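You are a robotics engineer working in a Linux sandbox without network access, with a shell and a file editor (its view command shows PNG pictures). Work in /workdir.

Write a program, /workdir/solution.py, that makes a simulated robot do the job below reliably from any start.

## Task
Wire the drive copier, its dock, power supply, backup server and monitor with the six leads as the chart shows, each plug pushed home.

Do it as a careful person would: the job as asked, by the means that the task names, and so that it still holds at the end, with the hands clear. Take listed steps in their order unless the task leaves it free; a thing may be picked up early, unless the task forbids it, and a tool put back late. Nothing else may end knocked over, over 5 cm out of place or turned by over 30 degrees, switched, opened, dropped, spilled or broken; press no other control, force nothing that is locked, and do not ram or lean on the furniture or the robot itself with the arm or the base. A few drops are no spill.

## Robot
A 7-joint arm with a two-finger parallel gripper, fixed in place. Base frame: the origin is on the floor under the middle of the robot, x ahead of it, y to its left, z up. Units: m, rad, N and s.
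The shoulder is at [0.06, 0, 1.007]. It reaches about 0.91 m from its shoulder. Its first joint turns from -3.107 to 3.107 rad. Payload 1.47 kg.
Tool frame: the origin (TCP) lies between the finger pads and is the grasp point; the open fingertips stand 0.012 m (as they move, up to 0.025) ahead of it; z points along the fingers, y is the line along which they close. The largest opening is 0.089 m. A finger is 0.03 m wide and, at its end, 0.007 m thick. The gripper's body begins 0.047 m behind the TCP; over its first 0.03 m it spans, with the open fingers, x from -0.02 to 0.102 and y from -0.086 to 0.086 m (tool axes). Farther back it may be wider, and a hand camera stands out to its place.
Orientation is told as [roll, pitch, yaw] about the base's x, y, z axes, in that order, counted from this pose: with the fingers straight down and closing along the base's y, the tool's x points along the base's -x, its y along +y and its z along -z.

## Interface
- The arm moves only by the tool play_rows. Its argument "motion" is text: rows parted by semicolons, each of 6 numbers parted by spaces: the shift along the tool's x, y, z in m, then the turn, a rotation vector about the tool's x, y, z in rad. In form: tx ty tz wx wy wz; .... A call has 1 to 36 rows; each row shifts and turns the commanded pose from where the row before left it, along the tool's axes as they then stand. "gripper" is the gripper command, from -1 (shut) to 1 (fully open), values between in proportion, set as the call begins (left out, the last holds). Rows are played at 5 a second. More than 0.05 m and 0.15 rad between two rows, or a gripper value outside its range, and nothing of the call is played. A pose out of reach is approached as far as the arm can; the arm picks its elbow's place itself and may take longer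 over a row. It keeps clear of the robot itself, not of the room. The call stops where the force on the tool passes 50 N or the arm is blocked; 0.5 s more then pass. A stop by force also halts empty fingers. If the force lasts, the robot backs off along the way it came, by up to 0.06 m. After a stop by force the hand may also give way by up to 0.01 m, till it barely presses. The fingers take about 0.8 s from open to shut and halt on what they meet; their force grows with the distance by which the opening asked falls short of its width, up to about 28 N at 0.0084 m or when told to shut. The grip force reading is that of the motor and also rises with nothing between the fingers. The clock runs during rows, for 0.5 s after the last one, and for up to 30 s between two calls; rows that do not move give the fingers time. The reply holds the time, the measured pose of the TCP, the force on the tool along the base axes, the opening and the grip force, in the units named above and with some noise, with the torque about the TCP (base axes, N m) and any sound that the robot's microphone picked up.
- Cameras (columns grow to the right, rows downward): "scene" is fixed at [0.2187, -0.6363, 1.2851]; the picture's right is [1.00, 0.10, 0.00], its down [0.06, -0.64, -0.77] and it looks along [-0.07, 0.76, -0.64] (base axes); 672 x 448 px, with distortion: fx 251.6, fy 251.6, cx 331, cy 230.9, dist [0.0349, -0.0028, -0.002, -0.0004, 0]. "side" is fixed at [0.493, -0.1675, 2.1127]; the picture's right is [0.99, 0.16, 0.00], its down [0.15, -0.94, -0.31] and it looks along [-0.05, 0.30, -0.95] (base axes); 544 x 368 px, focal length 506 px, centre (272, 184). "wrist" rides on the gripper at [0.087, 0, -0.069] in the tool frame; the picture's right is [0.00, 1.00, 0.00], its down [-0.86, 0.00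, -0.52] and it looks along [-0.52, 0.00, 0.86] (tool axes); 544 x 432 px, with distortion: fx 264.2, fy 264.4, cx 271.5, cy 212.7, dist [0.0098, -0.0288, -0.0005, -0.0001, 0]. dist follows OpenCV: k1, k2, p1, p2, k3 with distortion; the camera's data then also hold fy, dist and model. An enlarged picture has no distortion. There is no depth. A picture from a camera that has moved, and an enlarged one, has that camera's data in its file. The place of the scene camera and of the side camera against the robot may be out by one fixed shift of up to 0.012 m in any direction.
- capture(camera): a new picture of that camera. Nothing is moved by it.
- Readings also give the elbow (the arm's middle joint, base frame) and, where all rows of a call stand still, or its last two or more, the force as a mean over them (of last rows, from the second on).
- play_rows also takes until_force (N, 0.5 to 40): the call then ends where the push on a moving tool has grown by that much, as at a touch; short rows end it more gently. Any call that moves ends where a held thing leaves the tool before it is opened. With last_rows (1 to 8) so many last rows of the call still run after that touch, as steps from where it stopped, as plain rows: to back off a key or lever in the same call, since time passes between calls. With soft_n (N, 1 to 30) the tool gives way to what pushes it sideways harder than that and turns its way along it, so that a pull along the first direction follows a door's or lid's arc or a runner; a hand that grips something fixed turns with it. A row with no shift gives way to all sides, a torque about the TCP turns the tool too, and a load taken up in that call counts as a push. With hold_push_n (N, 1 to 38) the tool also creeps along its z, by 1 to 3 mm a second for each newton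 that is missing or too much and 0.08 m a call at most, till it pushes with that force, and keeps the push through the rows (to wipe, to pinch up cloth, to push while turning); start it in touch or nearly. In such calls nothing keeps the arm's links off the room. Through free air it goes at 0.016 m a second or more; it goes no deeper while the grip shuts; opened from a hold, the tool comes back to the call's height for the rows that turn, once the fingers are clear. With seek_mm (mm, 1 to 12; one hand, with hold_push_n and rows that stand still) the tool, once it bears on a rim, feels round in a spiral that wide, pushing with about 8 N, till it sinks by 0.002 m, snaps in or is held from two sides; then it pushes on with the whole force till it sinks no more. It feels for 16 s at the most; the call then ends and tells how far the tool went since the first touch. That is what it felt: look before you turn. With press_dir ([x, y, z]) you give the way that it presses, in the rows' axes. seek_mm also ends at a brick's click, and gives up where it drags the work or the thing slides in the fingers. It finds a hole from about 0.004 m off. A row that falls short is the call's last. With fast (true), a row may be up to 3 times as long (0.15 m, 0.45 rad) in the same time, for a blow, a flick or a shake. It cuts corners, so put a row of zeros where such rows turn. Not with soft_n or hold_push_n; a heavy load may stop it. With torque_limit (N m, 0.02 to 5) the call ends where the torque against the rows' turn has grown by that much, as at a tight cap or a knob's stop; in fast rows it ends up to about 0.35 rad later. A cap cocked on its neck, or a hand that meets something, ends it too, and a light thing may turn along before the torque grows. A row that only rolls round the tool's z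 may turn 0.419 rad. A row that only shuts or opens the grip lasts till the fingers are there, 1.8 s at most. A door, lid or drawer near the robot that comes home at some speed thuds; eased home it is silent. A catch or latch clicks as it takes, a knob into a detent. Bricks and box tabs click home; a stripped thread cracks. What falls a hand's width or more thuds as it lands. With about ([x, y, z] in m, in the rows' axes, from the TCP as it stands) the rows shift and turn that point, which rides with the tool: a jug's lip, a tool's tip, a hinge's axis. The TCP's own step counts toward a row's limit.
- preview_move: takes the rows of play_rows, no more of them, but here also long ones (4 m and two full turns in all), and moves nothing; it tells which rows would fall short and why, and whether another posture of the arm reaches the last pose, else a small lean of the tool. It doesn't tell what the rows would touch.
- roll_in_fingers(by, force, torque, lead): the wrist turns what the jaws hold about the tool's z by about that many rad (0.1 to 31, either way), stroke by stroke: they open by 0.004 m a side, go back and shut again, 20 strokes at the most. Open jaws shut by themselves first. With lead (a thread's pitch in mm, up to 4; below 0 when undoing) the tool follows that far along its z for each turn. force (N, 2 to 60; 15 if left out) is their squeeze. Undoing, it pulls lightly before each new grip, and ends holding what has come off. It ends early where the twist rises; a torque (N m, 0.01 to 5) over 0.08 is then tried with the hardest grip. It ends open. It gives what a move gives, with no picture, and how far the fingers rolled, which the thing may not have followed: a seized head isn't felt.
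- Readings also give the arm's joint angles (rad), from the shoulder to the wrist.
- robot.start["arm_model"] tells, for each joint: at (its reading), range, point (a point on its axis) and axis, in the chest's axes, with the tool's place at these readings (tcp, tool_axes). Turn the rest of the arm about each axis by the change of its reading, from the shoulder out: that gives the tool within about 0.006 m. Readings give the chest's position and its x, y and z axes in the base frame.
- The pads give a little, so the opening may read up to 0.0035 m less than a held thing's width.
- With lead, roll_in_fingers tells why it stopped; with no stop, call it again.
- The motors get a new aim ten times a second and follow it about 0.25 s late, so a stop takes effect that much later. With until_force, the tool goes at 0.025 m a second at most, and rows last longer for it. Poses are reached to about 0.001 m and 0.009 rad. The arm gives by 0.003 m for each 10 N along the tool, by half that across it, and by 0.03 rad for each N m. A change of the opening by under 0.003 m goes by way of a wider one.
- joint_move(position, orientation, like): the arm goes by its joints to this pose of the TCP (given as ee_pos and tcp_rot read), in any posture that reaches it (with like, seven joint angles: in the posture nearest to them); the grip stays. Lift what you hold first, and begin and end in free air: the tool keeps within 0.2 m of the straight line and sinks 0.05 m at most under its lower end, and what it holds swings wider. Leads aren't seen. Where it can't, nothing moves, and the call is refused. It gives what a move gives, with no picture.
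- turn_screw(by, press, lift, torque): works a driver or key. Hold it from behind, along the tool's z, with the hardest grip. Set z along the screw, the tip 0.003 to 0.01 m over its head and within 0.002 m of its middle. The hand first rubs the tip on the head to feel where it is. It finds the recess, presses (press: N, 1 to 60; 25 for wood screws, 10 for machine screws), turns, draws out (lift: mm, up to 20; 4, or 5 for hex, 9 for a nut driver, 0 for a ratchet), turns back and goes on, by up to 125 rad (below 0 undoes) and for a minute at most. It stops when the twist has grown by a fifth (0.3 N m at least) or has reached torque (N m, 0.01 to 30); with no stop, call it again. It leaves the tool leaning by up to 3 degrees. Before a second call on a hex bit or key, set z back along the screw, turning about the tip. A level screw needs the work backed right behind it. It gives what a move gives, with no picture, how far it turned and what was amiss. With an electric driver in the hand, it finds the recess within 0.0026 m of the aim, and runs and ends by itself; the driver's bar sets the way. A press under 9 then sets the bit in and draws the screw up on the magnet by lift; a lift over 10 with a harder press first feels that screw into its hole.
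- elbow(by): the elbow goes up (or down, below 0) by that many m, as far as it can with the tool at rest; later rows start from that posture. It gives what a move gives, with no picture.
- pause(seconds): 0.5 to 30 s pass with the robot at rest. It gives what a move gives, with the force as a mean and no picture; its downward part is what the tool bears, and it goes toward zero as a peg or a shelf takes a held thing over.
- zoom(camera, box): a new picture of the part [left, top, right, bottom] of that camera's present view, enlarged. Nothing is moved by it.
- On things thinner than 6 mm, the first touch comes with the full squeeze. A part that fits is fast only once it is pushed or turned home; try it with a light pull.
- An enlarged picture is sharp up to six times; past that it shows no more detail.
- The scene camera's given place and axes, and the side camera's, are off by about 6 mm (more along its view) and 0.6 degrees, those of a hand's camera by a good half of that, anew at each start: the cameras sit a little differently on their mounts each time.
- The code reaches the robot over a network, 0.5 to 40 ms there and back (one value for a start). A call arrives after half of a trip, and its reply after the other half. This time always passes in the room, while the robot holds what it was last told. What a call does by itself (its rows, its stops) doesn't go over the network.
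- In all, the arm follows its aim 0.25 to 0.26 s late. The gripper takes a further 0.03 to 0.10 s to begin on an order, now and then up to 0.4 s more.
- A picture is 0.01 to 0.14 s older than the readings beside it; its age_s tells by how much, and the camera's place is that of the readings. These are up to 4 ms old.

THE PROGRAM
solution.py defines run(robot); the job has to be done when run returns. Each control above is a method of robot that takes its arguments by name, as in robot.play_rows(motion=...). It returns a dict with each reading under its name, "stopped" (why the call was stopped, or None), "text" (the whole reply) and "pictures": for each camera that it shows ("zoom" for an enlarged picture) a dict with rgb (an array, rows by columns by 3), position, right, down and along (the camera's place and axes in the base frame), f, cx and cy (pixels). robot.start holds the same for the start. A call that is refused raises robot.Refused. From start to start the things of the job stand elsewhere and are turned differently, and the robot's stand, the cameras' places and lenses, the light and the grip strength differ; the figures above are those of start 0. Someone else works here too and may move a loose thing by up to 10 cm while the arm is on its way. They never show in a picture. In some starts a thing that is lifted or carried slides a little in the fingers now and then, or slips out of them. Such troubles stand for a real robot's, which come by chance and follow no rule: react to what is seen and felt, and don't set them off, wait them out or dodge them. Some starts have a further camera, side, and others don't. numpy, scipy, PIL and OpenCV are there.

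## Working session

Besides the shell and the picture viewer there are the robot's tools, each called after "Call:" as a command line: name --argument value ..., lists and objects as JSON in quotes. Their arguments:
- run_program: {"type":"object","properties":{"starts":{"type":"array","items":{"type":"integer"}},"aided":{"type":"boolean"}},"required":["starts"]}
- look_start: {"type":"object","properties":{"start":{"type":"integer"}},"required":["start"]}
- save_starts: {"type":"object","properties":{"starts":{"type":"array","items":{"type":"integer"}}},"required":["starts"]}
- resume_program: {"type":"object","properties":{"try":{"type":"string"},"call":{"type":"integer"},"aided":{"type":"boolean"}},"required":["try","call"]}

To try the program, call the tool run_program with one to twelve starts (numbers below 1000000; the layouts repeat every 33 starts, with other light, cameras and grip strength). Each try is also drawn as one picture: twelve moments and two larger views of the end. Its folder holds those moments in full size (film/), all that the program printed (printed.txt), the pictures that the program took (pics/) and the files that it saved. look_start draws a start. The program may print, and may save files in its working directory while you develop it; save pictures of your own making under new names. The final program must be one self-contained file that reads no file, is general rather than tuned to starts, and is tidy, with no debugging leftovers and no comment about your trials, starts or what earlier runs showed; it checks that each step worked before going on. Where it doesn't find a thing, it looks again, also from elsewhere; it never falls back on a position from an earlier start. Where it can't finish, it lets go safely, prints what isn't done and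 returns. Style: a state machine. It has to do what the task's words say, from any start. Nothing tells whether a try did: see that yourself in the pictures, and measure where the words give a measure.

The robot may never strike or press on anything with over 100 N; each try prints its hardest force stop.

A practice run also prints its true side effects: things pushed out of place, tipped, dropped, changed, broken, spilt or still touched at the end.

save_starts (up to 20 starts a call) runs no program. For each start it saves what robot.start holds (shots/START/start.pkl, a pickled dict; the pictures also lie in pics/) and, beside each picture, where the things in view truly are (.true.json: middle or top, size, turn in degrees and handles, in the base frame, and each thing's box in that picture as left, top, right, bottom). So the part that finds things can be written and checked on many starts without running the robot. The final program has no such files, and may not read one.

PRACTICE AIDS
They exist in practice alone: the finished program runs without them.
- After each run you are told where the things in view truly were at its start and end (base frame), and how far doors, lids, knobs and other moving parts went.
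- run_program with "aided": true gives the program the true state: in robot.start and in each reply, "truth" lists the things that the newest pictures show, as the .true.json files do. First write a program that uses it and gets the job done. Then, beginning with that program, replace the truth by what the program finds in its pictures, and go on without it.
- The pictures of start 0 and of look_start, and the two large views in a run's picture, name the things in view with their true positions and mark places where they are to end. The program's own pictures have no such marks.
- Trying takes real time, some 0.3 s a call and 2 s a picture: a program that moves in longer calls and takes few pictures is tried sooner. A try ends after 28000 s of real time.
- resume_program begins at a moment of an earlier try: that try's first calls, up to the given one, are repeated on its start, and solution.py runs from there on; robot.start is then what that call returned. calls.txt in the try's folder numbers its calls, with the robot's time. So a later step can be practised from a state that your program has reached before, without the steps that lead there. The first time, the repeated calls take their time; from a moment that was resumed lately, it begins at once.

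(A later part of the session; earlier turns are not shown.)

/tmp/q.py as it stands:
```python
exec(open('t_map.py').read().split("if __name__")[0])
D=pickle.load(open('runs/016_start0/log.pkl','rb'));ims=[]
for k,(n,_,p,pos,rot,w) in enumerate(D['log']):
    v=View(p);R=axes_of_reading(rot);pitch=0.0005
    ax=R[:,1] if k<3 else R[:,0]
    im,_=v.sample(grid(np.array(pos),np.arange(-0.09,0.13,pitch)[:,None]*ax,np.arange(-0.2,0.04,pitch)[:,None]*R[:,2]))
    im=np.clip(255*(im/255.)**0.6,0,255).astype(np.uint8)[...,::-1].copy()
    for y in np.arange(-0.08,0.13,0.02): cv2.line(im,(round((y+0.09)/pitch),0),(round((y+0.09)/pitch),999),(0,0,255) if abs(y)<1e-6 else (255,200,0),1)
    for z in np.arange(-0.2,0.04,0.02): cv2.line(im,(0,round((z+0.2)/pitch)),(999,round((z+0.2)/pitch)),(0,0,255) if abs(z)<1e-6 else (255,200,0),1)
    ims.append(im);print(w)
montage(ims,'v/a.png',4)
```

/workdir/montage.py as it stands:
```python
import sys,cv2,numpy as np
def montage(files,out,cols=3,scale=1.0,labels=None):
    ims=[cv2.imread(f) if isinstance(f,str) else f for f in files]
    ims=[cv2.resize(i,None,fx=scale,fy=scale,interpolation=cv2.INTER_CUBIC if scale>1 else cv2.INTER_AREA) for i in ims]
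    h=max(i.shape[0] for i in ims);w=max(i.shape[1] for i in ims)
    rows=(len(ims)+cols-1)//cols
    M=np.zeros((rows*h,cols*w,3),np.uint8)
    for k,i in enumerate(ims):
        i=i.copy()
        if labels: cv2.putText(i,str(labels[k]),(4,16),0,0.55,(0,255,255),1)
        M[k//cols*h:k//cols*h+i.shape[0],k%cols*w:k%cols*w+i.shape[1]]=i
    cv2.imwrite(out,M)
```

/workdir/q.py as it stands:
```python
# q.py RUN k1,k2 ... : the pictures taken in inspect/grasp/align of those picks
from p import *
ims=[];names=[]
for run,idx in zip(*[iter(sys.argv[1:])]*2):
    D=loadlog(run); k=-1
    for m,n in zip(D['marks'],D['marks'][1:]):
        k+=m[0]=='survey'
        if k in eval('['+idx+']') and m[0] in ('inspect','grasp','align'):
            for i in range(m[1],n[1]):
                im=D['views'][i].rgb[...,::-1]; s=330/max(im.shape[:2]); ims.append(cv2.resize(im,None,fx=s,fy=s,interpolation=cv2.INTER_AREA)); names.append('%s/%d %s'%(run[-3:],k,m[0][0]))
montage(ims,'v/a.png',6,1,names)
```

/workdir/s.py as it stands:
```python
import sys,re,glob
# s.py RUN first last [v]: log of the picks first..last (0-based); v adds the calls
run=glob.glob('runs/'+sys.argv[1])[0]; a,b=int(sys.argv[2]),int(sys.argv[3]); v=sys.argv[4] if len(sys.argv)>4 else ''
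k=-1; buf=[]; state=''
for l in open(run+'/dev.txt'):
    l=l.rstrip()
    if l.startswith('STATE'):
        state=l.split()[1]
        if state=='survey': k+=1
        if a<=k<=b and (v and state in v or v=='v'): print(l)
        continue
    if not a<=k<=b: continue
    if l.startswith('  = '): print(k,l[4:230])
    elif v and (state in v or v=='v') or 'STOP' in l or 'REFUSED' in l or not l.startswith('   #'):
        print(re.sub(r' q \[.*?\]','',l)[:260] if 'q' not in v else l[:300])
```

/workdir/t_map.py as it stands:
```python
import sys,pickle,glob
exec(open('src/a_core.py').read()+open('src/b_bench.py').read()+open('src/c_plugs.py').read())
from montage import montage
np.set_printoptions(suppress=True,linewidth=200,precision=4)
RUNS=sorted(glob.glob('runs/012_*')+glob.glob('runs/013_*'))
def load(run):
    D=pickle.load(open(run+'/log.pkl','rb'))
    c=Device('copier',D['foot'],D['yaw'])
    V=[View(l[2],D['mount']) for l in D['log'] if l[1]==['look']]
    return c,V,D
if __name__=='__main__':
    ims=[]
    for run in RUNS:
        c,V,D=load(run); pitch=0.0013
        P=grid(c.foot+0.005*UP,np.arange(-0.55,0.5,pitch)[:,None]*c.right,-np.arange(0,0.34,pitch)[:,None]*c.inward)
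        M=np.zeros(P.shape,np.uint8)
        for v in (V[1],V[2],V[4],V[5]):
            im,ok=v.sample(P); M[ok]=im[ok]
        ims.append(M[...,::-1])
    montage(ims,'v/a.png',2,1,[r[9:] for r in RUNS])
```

```bash
cd /workdir && python3 p.py 020_start107 s 2,3,4,5,6,7,8,9,10,11 && python3 s.py 020_start107 2 11 | grep -v loose | cut -c1-170
```

```text
2 chose red (-353.9 -57.8 6.0) yaw 114 pitch -0 roll -0 fit 0.95 ('copier', 'SOURCE')
2 plug red (-354.2 -58.5 5.6) yaw 114 pitch -1 roll 0 fit 0.86
2 plan tilt 53 skew 0 roll 0 flip 1 along 0 open 27 cost 3.2 via red (-245.0 -160.0 5.5) yaw 0 pitch 0 roll 0 fit 0.86
3 chose red (-355.1 -136.2 6.0) yaw 108 pitch 0 roll 0 fit 0.96 ('copier', 'SOURCE')
3 by_body limit 4.3 tangle 0.00 False 1s
3 plug red (-355.5 -137.2 5.8) yaw 108 pitch -3 roll -0 fit 0.93
3 plan tilt 15 skew 0 roll 0 flip 0 along 0 open 15 cost 0.0 pull at (-280 -117) by (139 -57)
4 chose red (-259.7 -174.3 6.0) yaw 105 pitch 0 roll 0 fit 0.86 ('copier', 'SOURCE')
4 by_body limit 6.8 tangle 0.02 False 0s
4 plug red (-260.0 -174.9 5.9) yaw 105 pitch -5 roll -1 fit 0.93
4 plan tilt 15 skew 0 roll 0 flip 1 along 0 open 15 cost 0.0 pull at (-186 -152) by (78 78)
5 chose white (-63.9 -66.0 6.5) yaw 114 pitch 0 roll -0 fit 0.82 ('supply', 'DOCK')
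5 by_body limit 4.3 tangle 0.00 False 1s
5 plug white (-64.2 -66.1 6.2) yaw 114 pitch -1 roll -3 fit 0.86
5 plan tilt 45 skew 0 roll 0 flip 1 along 0 open 15 cost 4.0 pull at (-30 -50) by (139 -57)
   #214 play_rows move<grasp t 364.2 p [0.507, 0.2374, 0.7685] F [-1.1, 0.4, 0.6] w 0.0144 STOP
6 chose red (-214.6 -72.4 9.0) yaw 98 pitch -0 roll 0 fit 0.86 side ('copier', 'SOURCE')
6 plug red (-215.5 -73.3 8.2) yaw 98 pitch 1 roll 0 fit 0.92 side
6 plan tilt 0 skew 0 roll 0 flip 0 along 0 open 21 cost 0.6 via red (-170.0 -115.0 18.3) yaw -30 pitch 0 roll 54 fit 0.92 side
7 chose red (-167.2 -80.4 9.0) yaw -13 pitch -0 roll -0 fit 0.89 side ('copier', 'SOURCE')
   REFUSED joint_move joint_move<swing_to<swing<perch it found no way there; nothing moved
   REFUSED joint_move joint_move<swing_to<swing<perch it found no way there; nothing moved
7 plug red (-167.6 -81.4 9.5) yaw -14 pitch -0 roll -6 fit 0.92 side
7 plan tilt 0 skew 0 roll 0 flip 1 along 0 open 21 cost 2.0 via red (-140.0 -115.0 18.2) yaw 0 pitch 0 roll -54 fit 0.92 side
8 chose red (-147.8 -96.0 9.0) yaw -17 pitch 0 roll -0 fit 0.92 side ('copier', 'SOURCE')
   REFUSED joint_move joint_move<swing_to<swing<perch it found no way there; nothing moved
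   REFUSED joint_move joint_move<swing_to<swing<perch it found no way there; nothing moved
   REFUSED joint_move joint_move<swing_to<swing<perch it found no way there; nothing moved
8 plug red (-148.1 -97.3 9.2) yaw -18 pitch -1 roll -12 fit 0.88 side
8 plan tilt 0 skew 0 roll 0 flip 1 along 0 open 21 cost 0.6 via red (-185.0 -130.0 18.3) yaw 0 pitch 0 roll 54 fit 0.88 side
9 chose red (-192.5 -119.8 9.0) yaw 9 pitch -0 roll -1 fit 0.90 side ('copier', 'SOURCE')
9 plug red (-192.4 -120.5 9.4) yaw 9 pitch 1 roll -11 fit 0.93 side
9 plan tilt 0 skew 0 roll 0 flip 0 along -7 open 21 cost 0.8 via red (-155.0 -115.0 18.3) yaw 30 pitch 0 roll -54 fit 0.93 side
10 chose red (-177.9 -101.2 6.0) yaw 3 pitch -0 roll -0 fit 0.75 ('copier', 'SOURCE')
10 plug red (-178.8 -103.4 5.8) yaw 3 pitch 4 roll 2 fit 0.78
10 plan tilt 45 skew 0 roll 0 flip 0 along -10 open 27 cost 0.9 direct
10 grasp failed w 11.4 dz 1.0
11 chose red (-239.8 -215.5 6.0) yaw 48 pitch -0 roll -0 fit 0.94 ('dock', 'OLD')
   REFUSED joint_move joint_move<swing_to<swing<perch it found no way there; nothing moved
11 plug red (-240.6 -216.0 6.3) yaw 48 pitch -2 roll -1 fit 0.93
11 plan tilt 45 skew 0 roll 0 flip 0 along -10 open 27 cost 0.2 direct
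   REFUSED joint_move joint_move<swing_to<swing<grasp it found no way there; nothing moved
   REFUSED joint_move joint_move<swing_to<swing<grasp it found no way there; nothing moved
11 grasp failed w 27.0 dz 149.8
```

View /workdir/v/a.png

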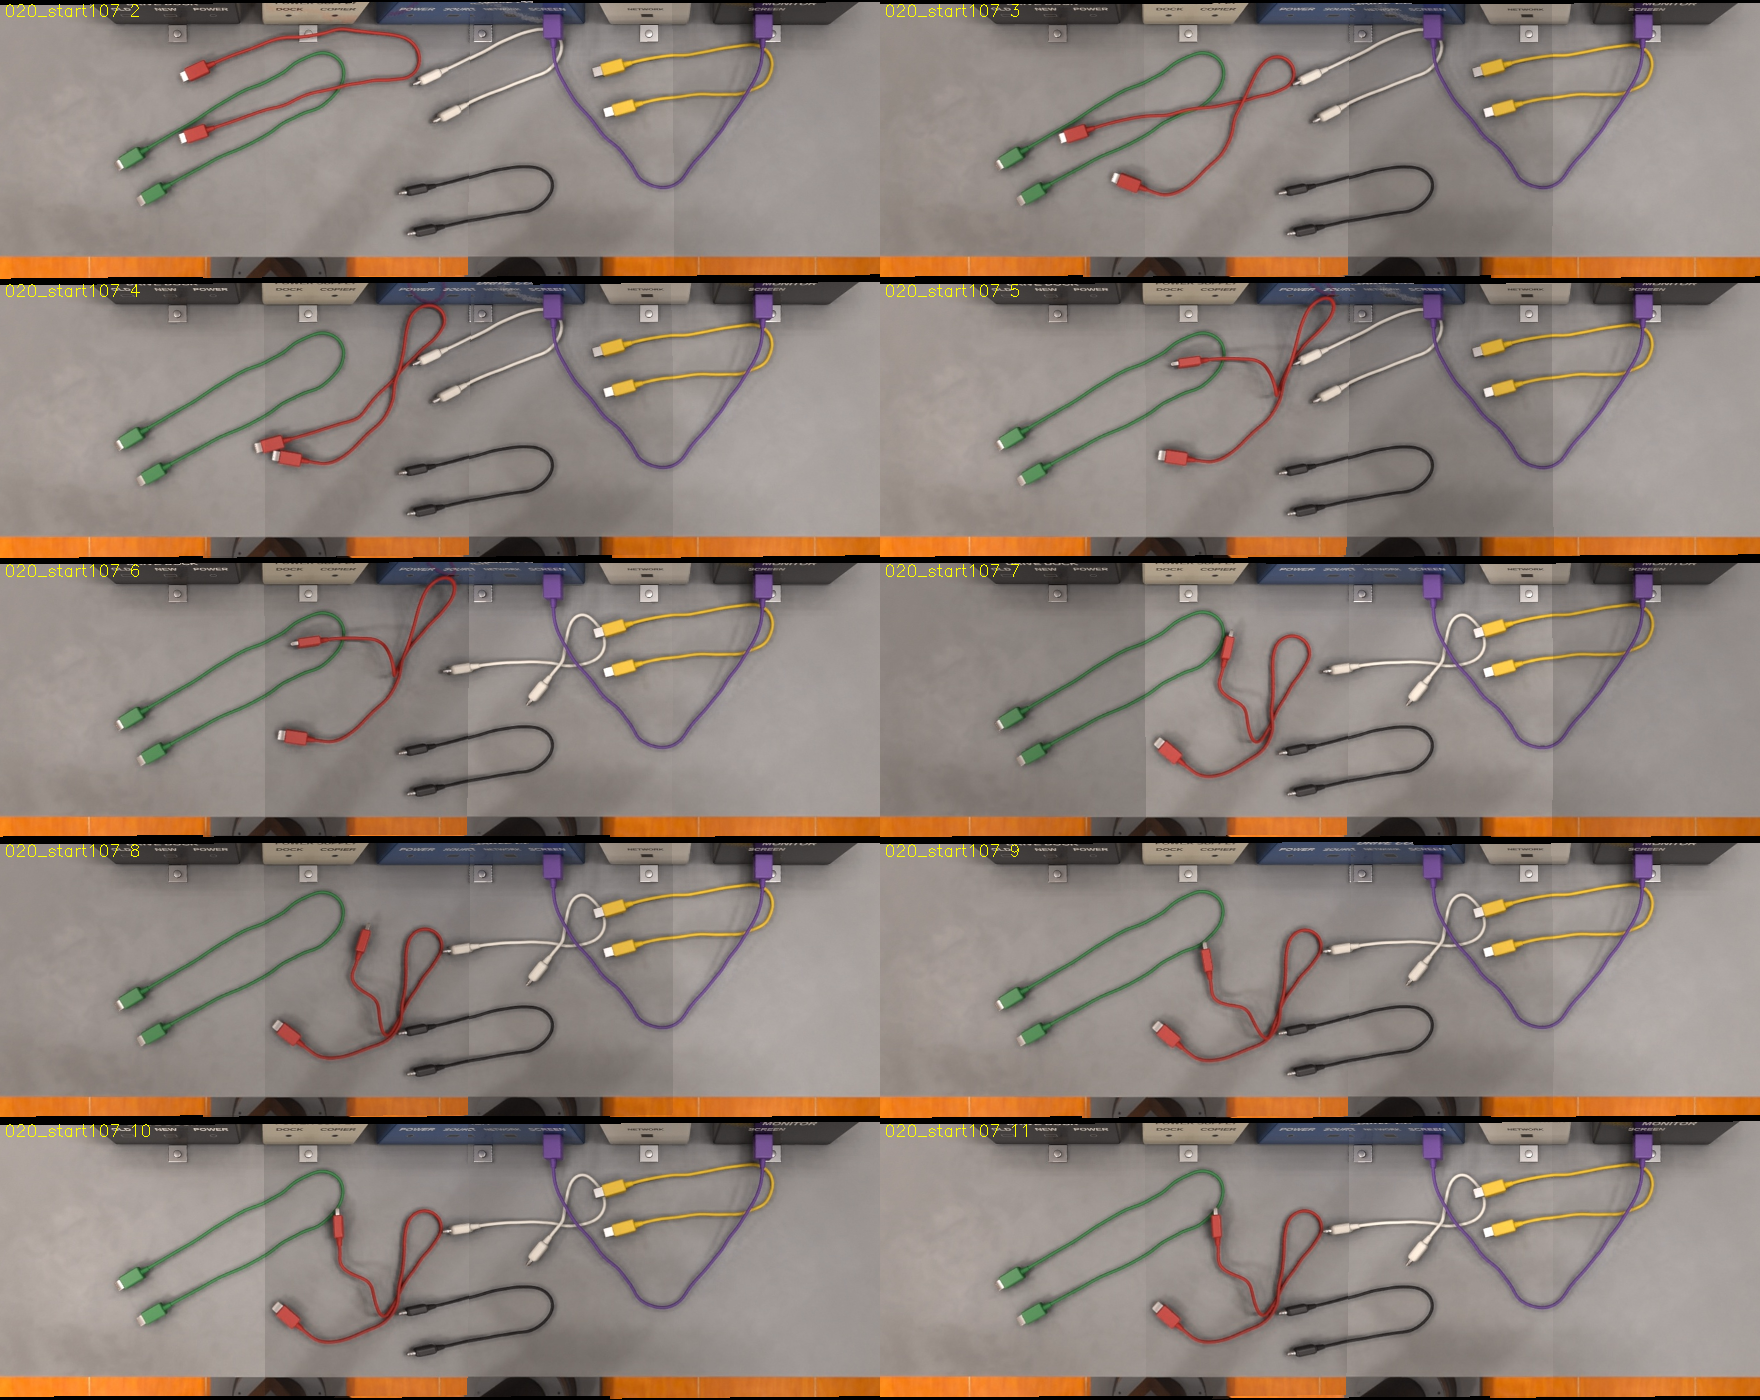

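```bash
cd /workdir && python3 p.py 020_start118 s 5,6,7,8,13,14,15,16,17,19,21,25 && python3 s.py 020_start118 5 25 | grep -v -E "loose|chose|REFUSED" | awk '$1<8 || $1>12 || $1 ~ /#/' | cut -c1-150
```

```text
5 plug red (-401.8 -90.3 6.5) yaw 105 pitch -5 roll -1 fit 0.87
5 plan tilt 38 skew 0 roll 0 flip 0 along -14 open 27 cost 1.4 direct
   #228 play_rows move<goes<carry t 382.4 p [0.3832, 0.4352, 0.8213] F [-0.7, 0.7, -0.1] w 0.0166 STOP
   #231 play_rows move<put_back t 394.1 p [0.2731, 0.5685, 0.7698] F [0.2, -0.1, -0.4] w 0.0166 STOP
6 by_body limit 0.6 tangle 0.15 False 0s
6 plug red (-376.5 -120.8 6.7) yaw 90 pitch 0 roll -1 fit 0.49
6 plan tilt 30 skew 0 roll 0 flip 0 along 0 open 15 cost 1.2 pull at (-251 -105) by (106 -106)
   #252 play_rows move<grasp t 425.9 p [0.3565, 0.4571, 0.7694] F [-0.6, -0.4, 1.0] w 0.0148 STOP
7 plug red (-377.2 -116.4 7.5) yaw 93 pitch -4 roll -0 fit 0.82
7 plan tilt 38 skew 0 roll 0 flip 0 along -11 open 27 cost 1.5 direct
7 inhand vs held: d (2.2 0.0 1.8) pitch 0.1 fit 0.78 w 16.7
7 nose (13.4 -23.8 3.4) -> align
7 inhand vs held: d (-0.4 0.0 1.7) pitch -1.3 fit 0.78 w 16.7
7 rock from 3.9 False
7 nose (-0.7 -3.0 4.7) -> align
   #300 play_rows move<put_back t 558.0 p [0.2668, 0.5299, 0.7704] F [1.9, 0.3, 0.6] w 0.0174 STOP
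   #331 play_rows press<push t 614.4 p [0.8253, 0.0877, 0.7978] F [-0.8, 0.0, -1.0] w 0.0209 STOP ['the tool went since the first touch: [0.0068, 0.00
   #361 play_rows press<push t 665.0 p [0.6525, 0.2624, 0.7967] F [-1.8, -0.4, -0.2] w 0.0208 STOP ['the tool went since the first touch: [0.0067, 0.0
   #396 play_rows press<push t 724.9 p [0.7291, 0.1857, 0.7988] F [-3.0, -2.3, 1.7] w 0.0152 STOP ['the tool went since the first touch: [0.0043, 0.00
   #420 play_rows move<grasp t 761.6 p [0.6368, 0.1319, 0.7683] F [-1.1, 0.3, 0.4] w 0.0149 STOP
   #458 play_rows press<push t 829.8 p [0.6174, 0.2983, 0.7975] F [-0.8, -1.1, -0.4] w 0.0149 STOP ['the tool went since the first touch: [0.007, 0.00
13 by_body limit 2.4 tangle 0.41 False 0s
13 plug red (-342.4 -104.4 7.0) yaw 74 pitch -3 roll -1 fit 0.68
13 plan tilt 15 skew 0 roll 0 flip 0 along 0 open 15 cost 0.0 pull at (-248 -163) by (102 42)
   #479 play_rows move<grasp t 857.7 p [0.3173, 0.4115, 0.7683] F [0.0, -1.2, 0.5] w 0.0147 STOP
14 by_body limit 4.9 tangle 1.00 False 0s
14 plug red (-292.1 -128.1 7.5) yaw 93 pitch 2 roll -6 fit 0.52
14 plan tilt 45 skew 0 roll 0 flip 0 along 0 open 15 cost 1.2 pull at (-244 -130) by (106 -106)
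   #504 play_rows move<grasp t 896.6 p [0.3437, 0.4306, 0.7684] F [-0.3, 0.3, 0.5] w 0.0151 STOP
15 plug red (-188.0 -215.3 6.8) yaw 85 pitch 0 roll -1 fit 0.68
15 plan tilt 45 skew 0 roll 0 flip 0 along -10 open 27 cost 0.0 direct
15 grasp failed w 18.5 dz -0.3
16 plug red (-188.6 -214.3 7.6) yaw 88 pitch -4 roll -2 fit 0.75
16 plan tilt 30 skew 0 roll 0 flip 0 along -12 open 27 cost 1.5 direct
16 inhand vs held: d (2.1 0.0 3.2) pitch 0.8 fit 0.70 w 17.0
16 rock from 3.1 False
16 nose (13.2 -8.7 3.0) -> align
16 inhand vs held: d (-1.1 0.0 2.5) pitch 0.7 fit 0.71 w 17.2
16 nose (8.1 -21.7 -10.1) -> align
16 inhand vs held: d (0.2 0.0 0.5) pitch -1.2 fit 0.71 w 16.8
16 nose (4.5 -20.1 1.8) -> align
16 inhand vs held: d (0.3 0.0 -3.5) pitch -6.5 fit 0.76 w 16.8
16 rock from 2.1 False
16 nose (-2.0 -1.6 21.4) -> put_back
   #590 play_rows move<put_back t 1111.8 p [0.3277, 0.3288, 0.7841] F [-0.7, -1.5, 1.8] w 0.0173 STOP
17 plug green (-468.2 -188.9 7.0) yaw 65 pitch -5 roll -0 fit 0.93
17 plan tilt 38 skew 0 roll 0 flip 0 along -11 open 27 cost 0.8 direct
17 inhand vs held: d (2.5 0.0 -3.8) pitch 2.1 fit 0.90 w 17.0
   #623 play_rows press<push t 1179.5 p [0.5792, 0.3316, 0.796] F [-0.7, -0.7, 0.5] w 0.0169 STOP ['the tool went since the first touch: [0.0051, 0.00
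17 nose (-1.3 0.2 -0.8) -> release
18 plug green (-461.0 -238.7 7.1) yaw 84 pitch -6 roll -1 fit 0.92
18 plan tilt 45 skew 0 roll 0 flip 0 along -13 open 27 cost 1.2 direct
18 inhand vs held: d (3.2 0.0 -2.8) pitch 5.6 fit 0.91 w 16.9
   #655 play_rows press<push t 1231.6 p [0.3072, 0.5971, 0.7919] F [0.3, -0.1, -0.8] w 0.0169 STOP ['the tool went since the first touch: [0.0047, 0.0
18 nose (-1.1 0.5 -1.8) -> release
19 plug red (-320.5 -238.9 6.9) yaw 95 pitch -3 roll -1 fit 0.93
19 plan tilt 45 skew -24 roll 0 flip 0 along -13 open 37 cost 1.9 direct
19 grasp failed w 18.8 dz 0.5
20 plug red (-322.1 -236.3 7.1) yaw 94 pitch -3 roll -0 fit 0.93
20 plan tilt 38 skew 0 roll 0 flip 0 along -11 open 27 cost 1.8 direct
20 inhand vs held: d (3.3 0.0 -2.6) pitch 6.2 fit 1.00 w 16.9
   #711 play_rows press<push t 1316.0 p [0.2751, 0.6364, 0.7973] F [-1.1, -0.1, 0.6] w 0.0165 STOP ['the tool went since the first touch: [0.0054, 0.0
20 nose (-0.7 0.3 -0.9) -> release
21 no plug or no plan red (-245.0 -177.0 9.0) yaw -131 pitch -0 roll -0 fit 0.53 side
22 plug red (-245.2 -176.3 9.0) yaw -131 pitch -0 roll -0 fit 0.53 side
22 plan tilt 30 skew 0 roll 0 flip 0 along 0 open 15 cost 1.3 pull at (-277 -120) by (150 -0)
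   #755 play_rows move<grasp t 1384.9 p [0.3263, 0.4683, 0.7694] F [-0.3, 0.0, 0.3] w 0.0147 STOP
   #758 play_rows move<pull_cable t 1395.0 p [0.4238, 0.3717, 0.7856] F [-1.8, 2.0, -0.1] w 0.0028 STOP
23 no plug or no plan red (-216.7 -198.2 9.0) yaw -140 pitch -0 roll 0 fit 0.51 side
24 plug red (-217.2 -197.9 9.0) yaw -140 pitch -0 roll 0 fit 0.51 side
24 plan tilt 30 skew 0 roll 0 flip 0 along 0 open 15 cost 2.7 pull at (-245 -162) by (139 57)
   #806 play_rows move<grasp t 1476.8 p [0.3181, 0.4169, 0.7694] F [-0.4, 0.2, 0.6] w 0.0148 STOP
   #809 play_rows move<pull_cable t 1486.5 p [0.4431, 0.3629, 0.7846] F [-3.2, -1.3, -0.8] w 0.0027 STOP
25 plug red (-137.0 -270.3 9.2) yaw -176 pitch 1 roll 0 fit 0.92 side
25 plan tilt 0 skew 0 roll 0 flip 0 along 0 open 21 cost 1.6 via red (-110.0 -235.0 18.4) yaw 0 pitch 0 roll 54 fit 0.92 side
```

View /workdir/v/a.png

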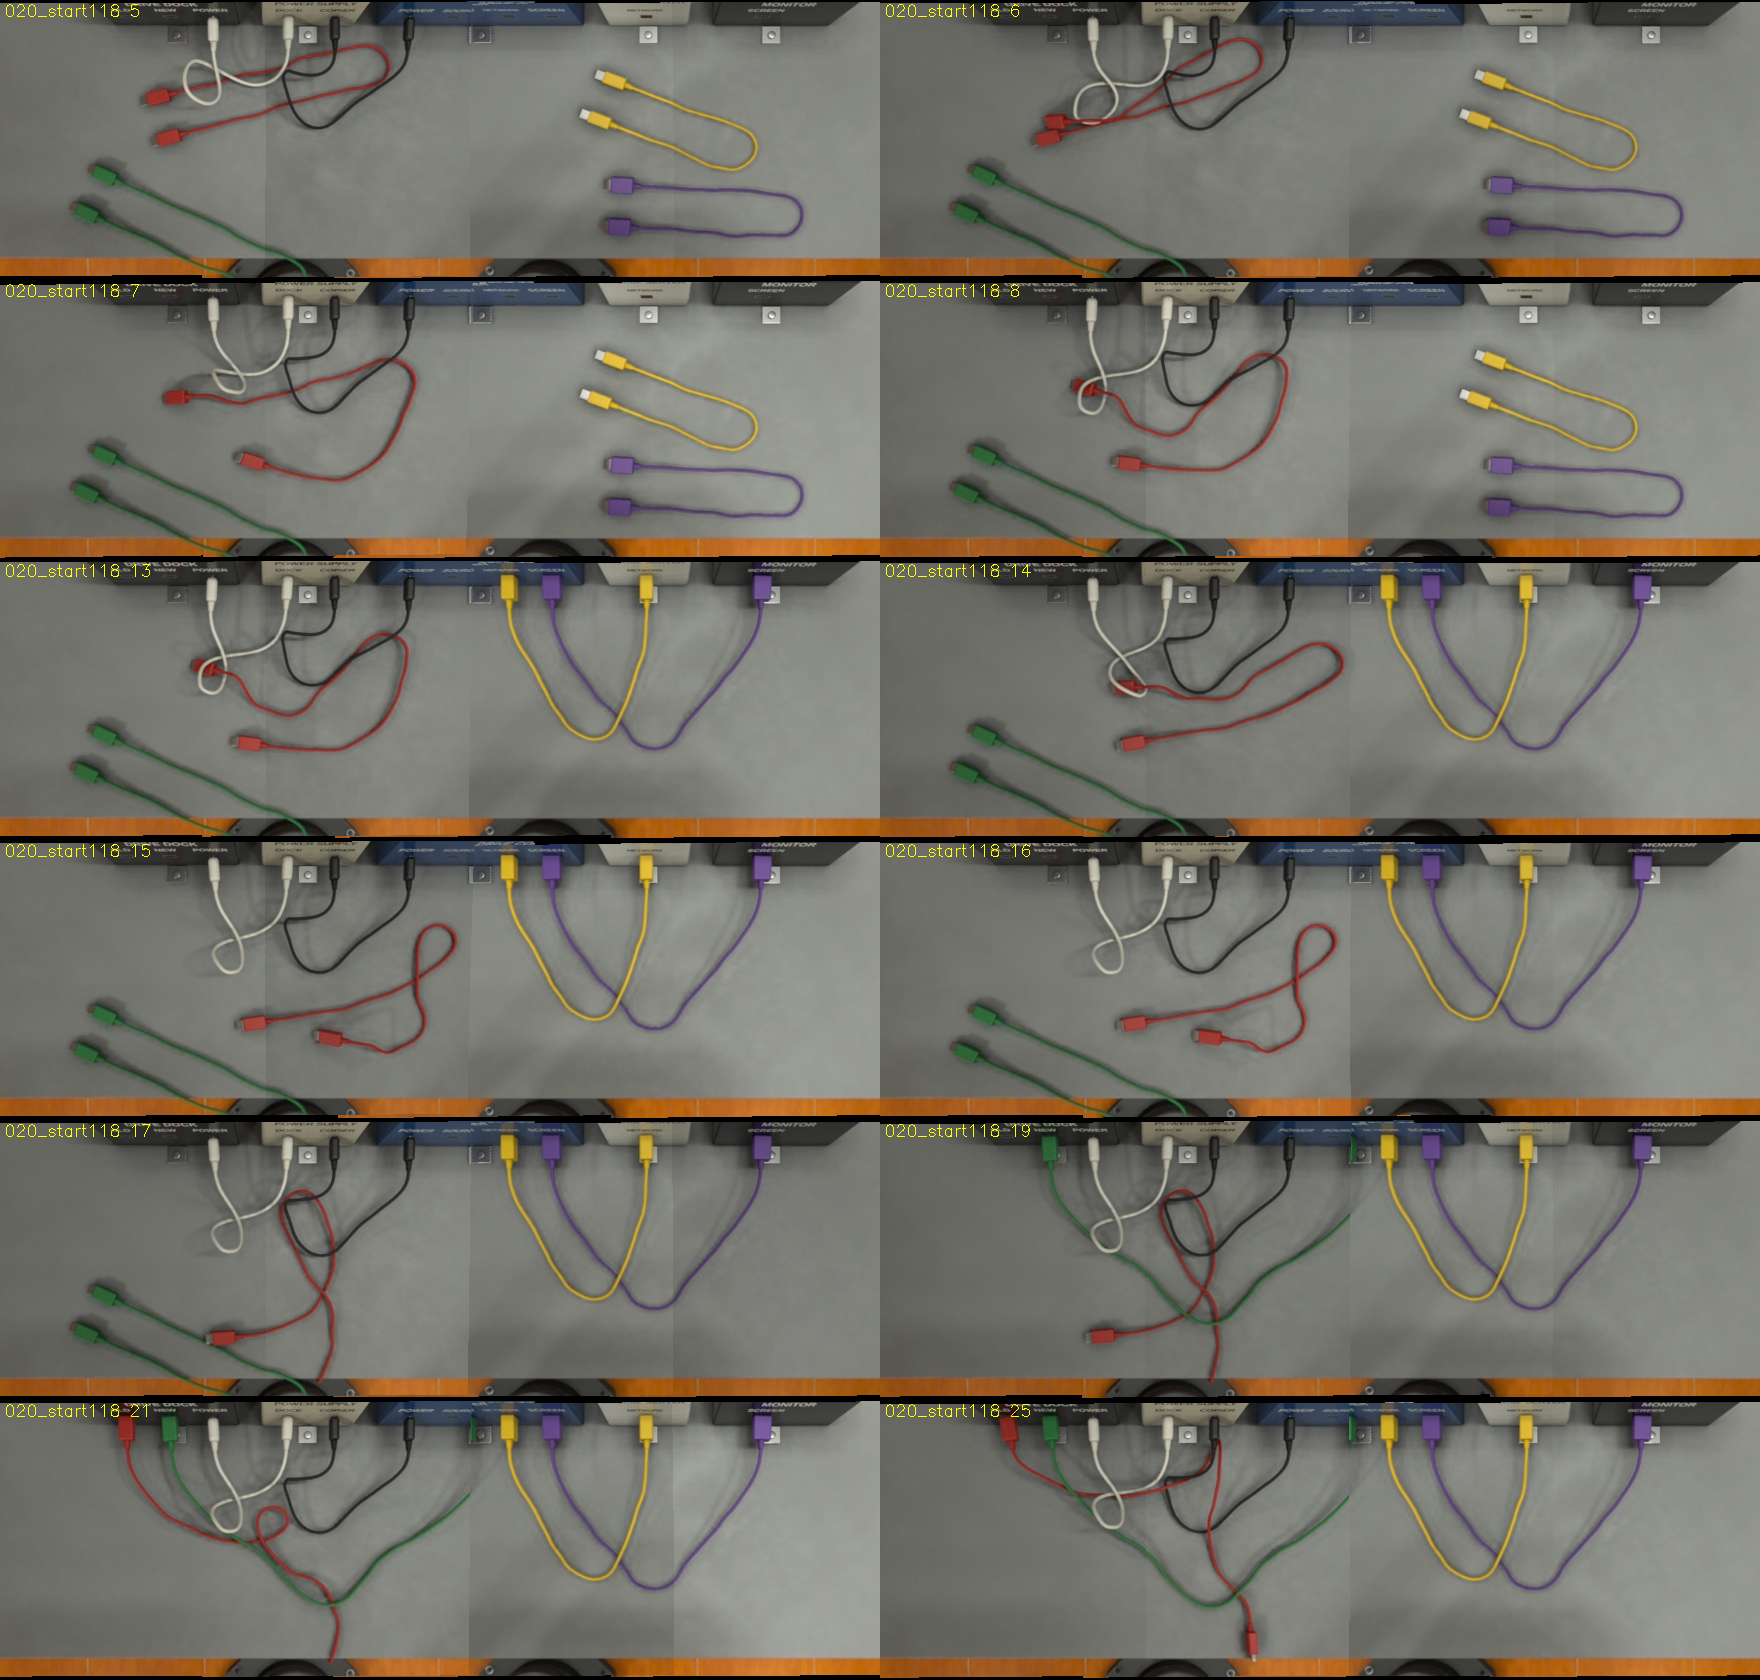

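```bash
cd /workdir && python3 q.py 020_start118 7,16,17 020_start110 6 020_start115 2 020_start109 8,9
```

```text
(no output)
```

View /workdir/v/a.png

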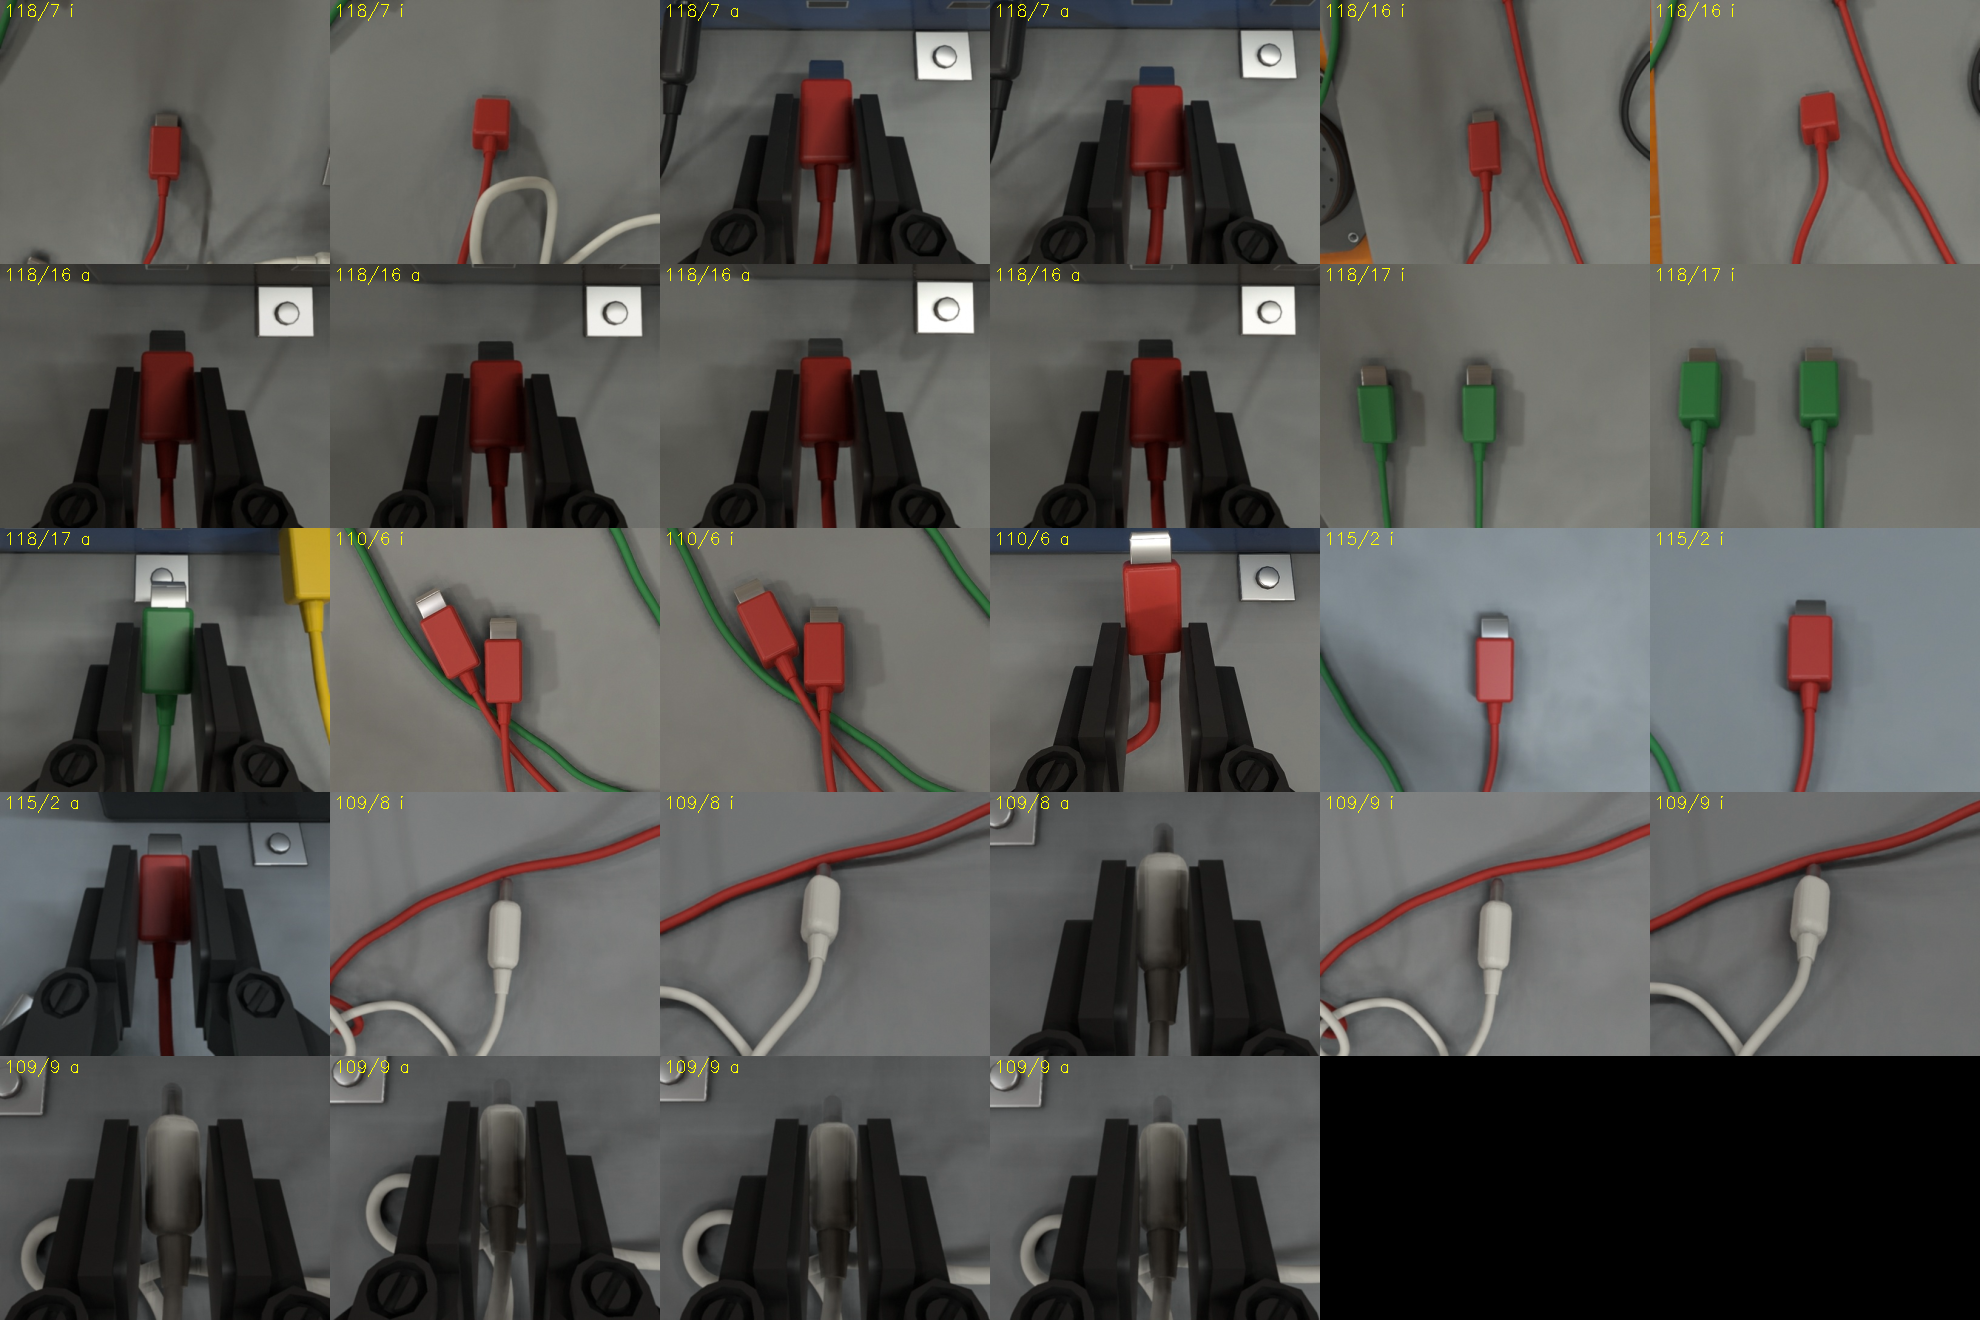

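```bash
cd /workdir && python3 p.py 020_start107 s 24,25,37,47,48,52,56 020_start113 s 4,7,15,16,20 && python3 s.py 020_start107 24 24 carry,put_back,give_up | cut -c1-130
```

```text
24 loose r(-185 -215)-74/0.93 | R(-260 -211)9/0.46 | g(-435 -166)121/0.89 | g(-407 -211)119/0.84 | y(259 -161)86/0.78 | y(263 -180
24 chose green (-434.9 -166.3 6.0) yaw 121 pitch -0 roll 0 fit 0.89 ('copier', 'TARGET')
24 plug green (-436.2 -167.4 5.4) yaw 121 pitch -3 roll -0 fit 0.93
24 plan tilt 45 skew 0 roll 0 flip 0 along -10 open 27 cost 0.6 direct
STATE carry #738 pic 166 real 2205
   #739 play_rows move<goes<carry t 1264.0 p [0.1602, 0.4333, 0.784] F [-0.1, 0.7, 0.5] w 0.017
   #740 play_rows move<goes<carry t 1266.3 p [0.1563, 0.4344, 0.8242] F [0.2, -0.8, -0.4] w 0.017
   #741 play_rows move<goes<carry t 1284.0 p [0.4943, 0.1749, 0.8222] F [-0.7, 0.2, -1.0] w 0.017
STATE put_back #741 pic 166 real 2267
   #742 play_rows move<put_back t 1301.8 p [0.1533, 0.432, 0.823] F [-0.4, 0.4, 1.4] w 0.017
   #743 play_rows move<put_back t 1305.4 p [0.1555, 0.4337, 0.7697] F [-0.2, 0.0, 1.3] w 0.017
STATE give_up #743 pic 166 real 2334
   #744 play_rows open<let_go<give_up t 1306.5 p [0.1554, 0.4337, 0.7697] F [0.2, -0.5, -0.2] w 0.0272
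   #745 play_rows move<let_go<give_up t 1308.0 p [0.1559, 0.4321, 0.8373] F [-0.3, -0.2, -0.1] w 0.0272
```

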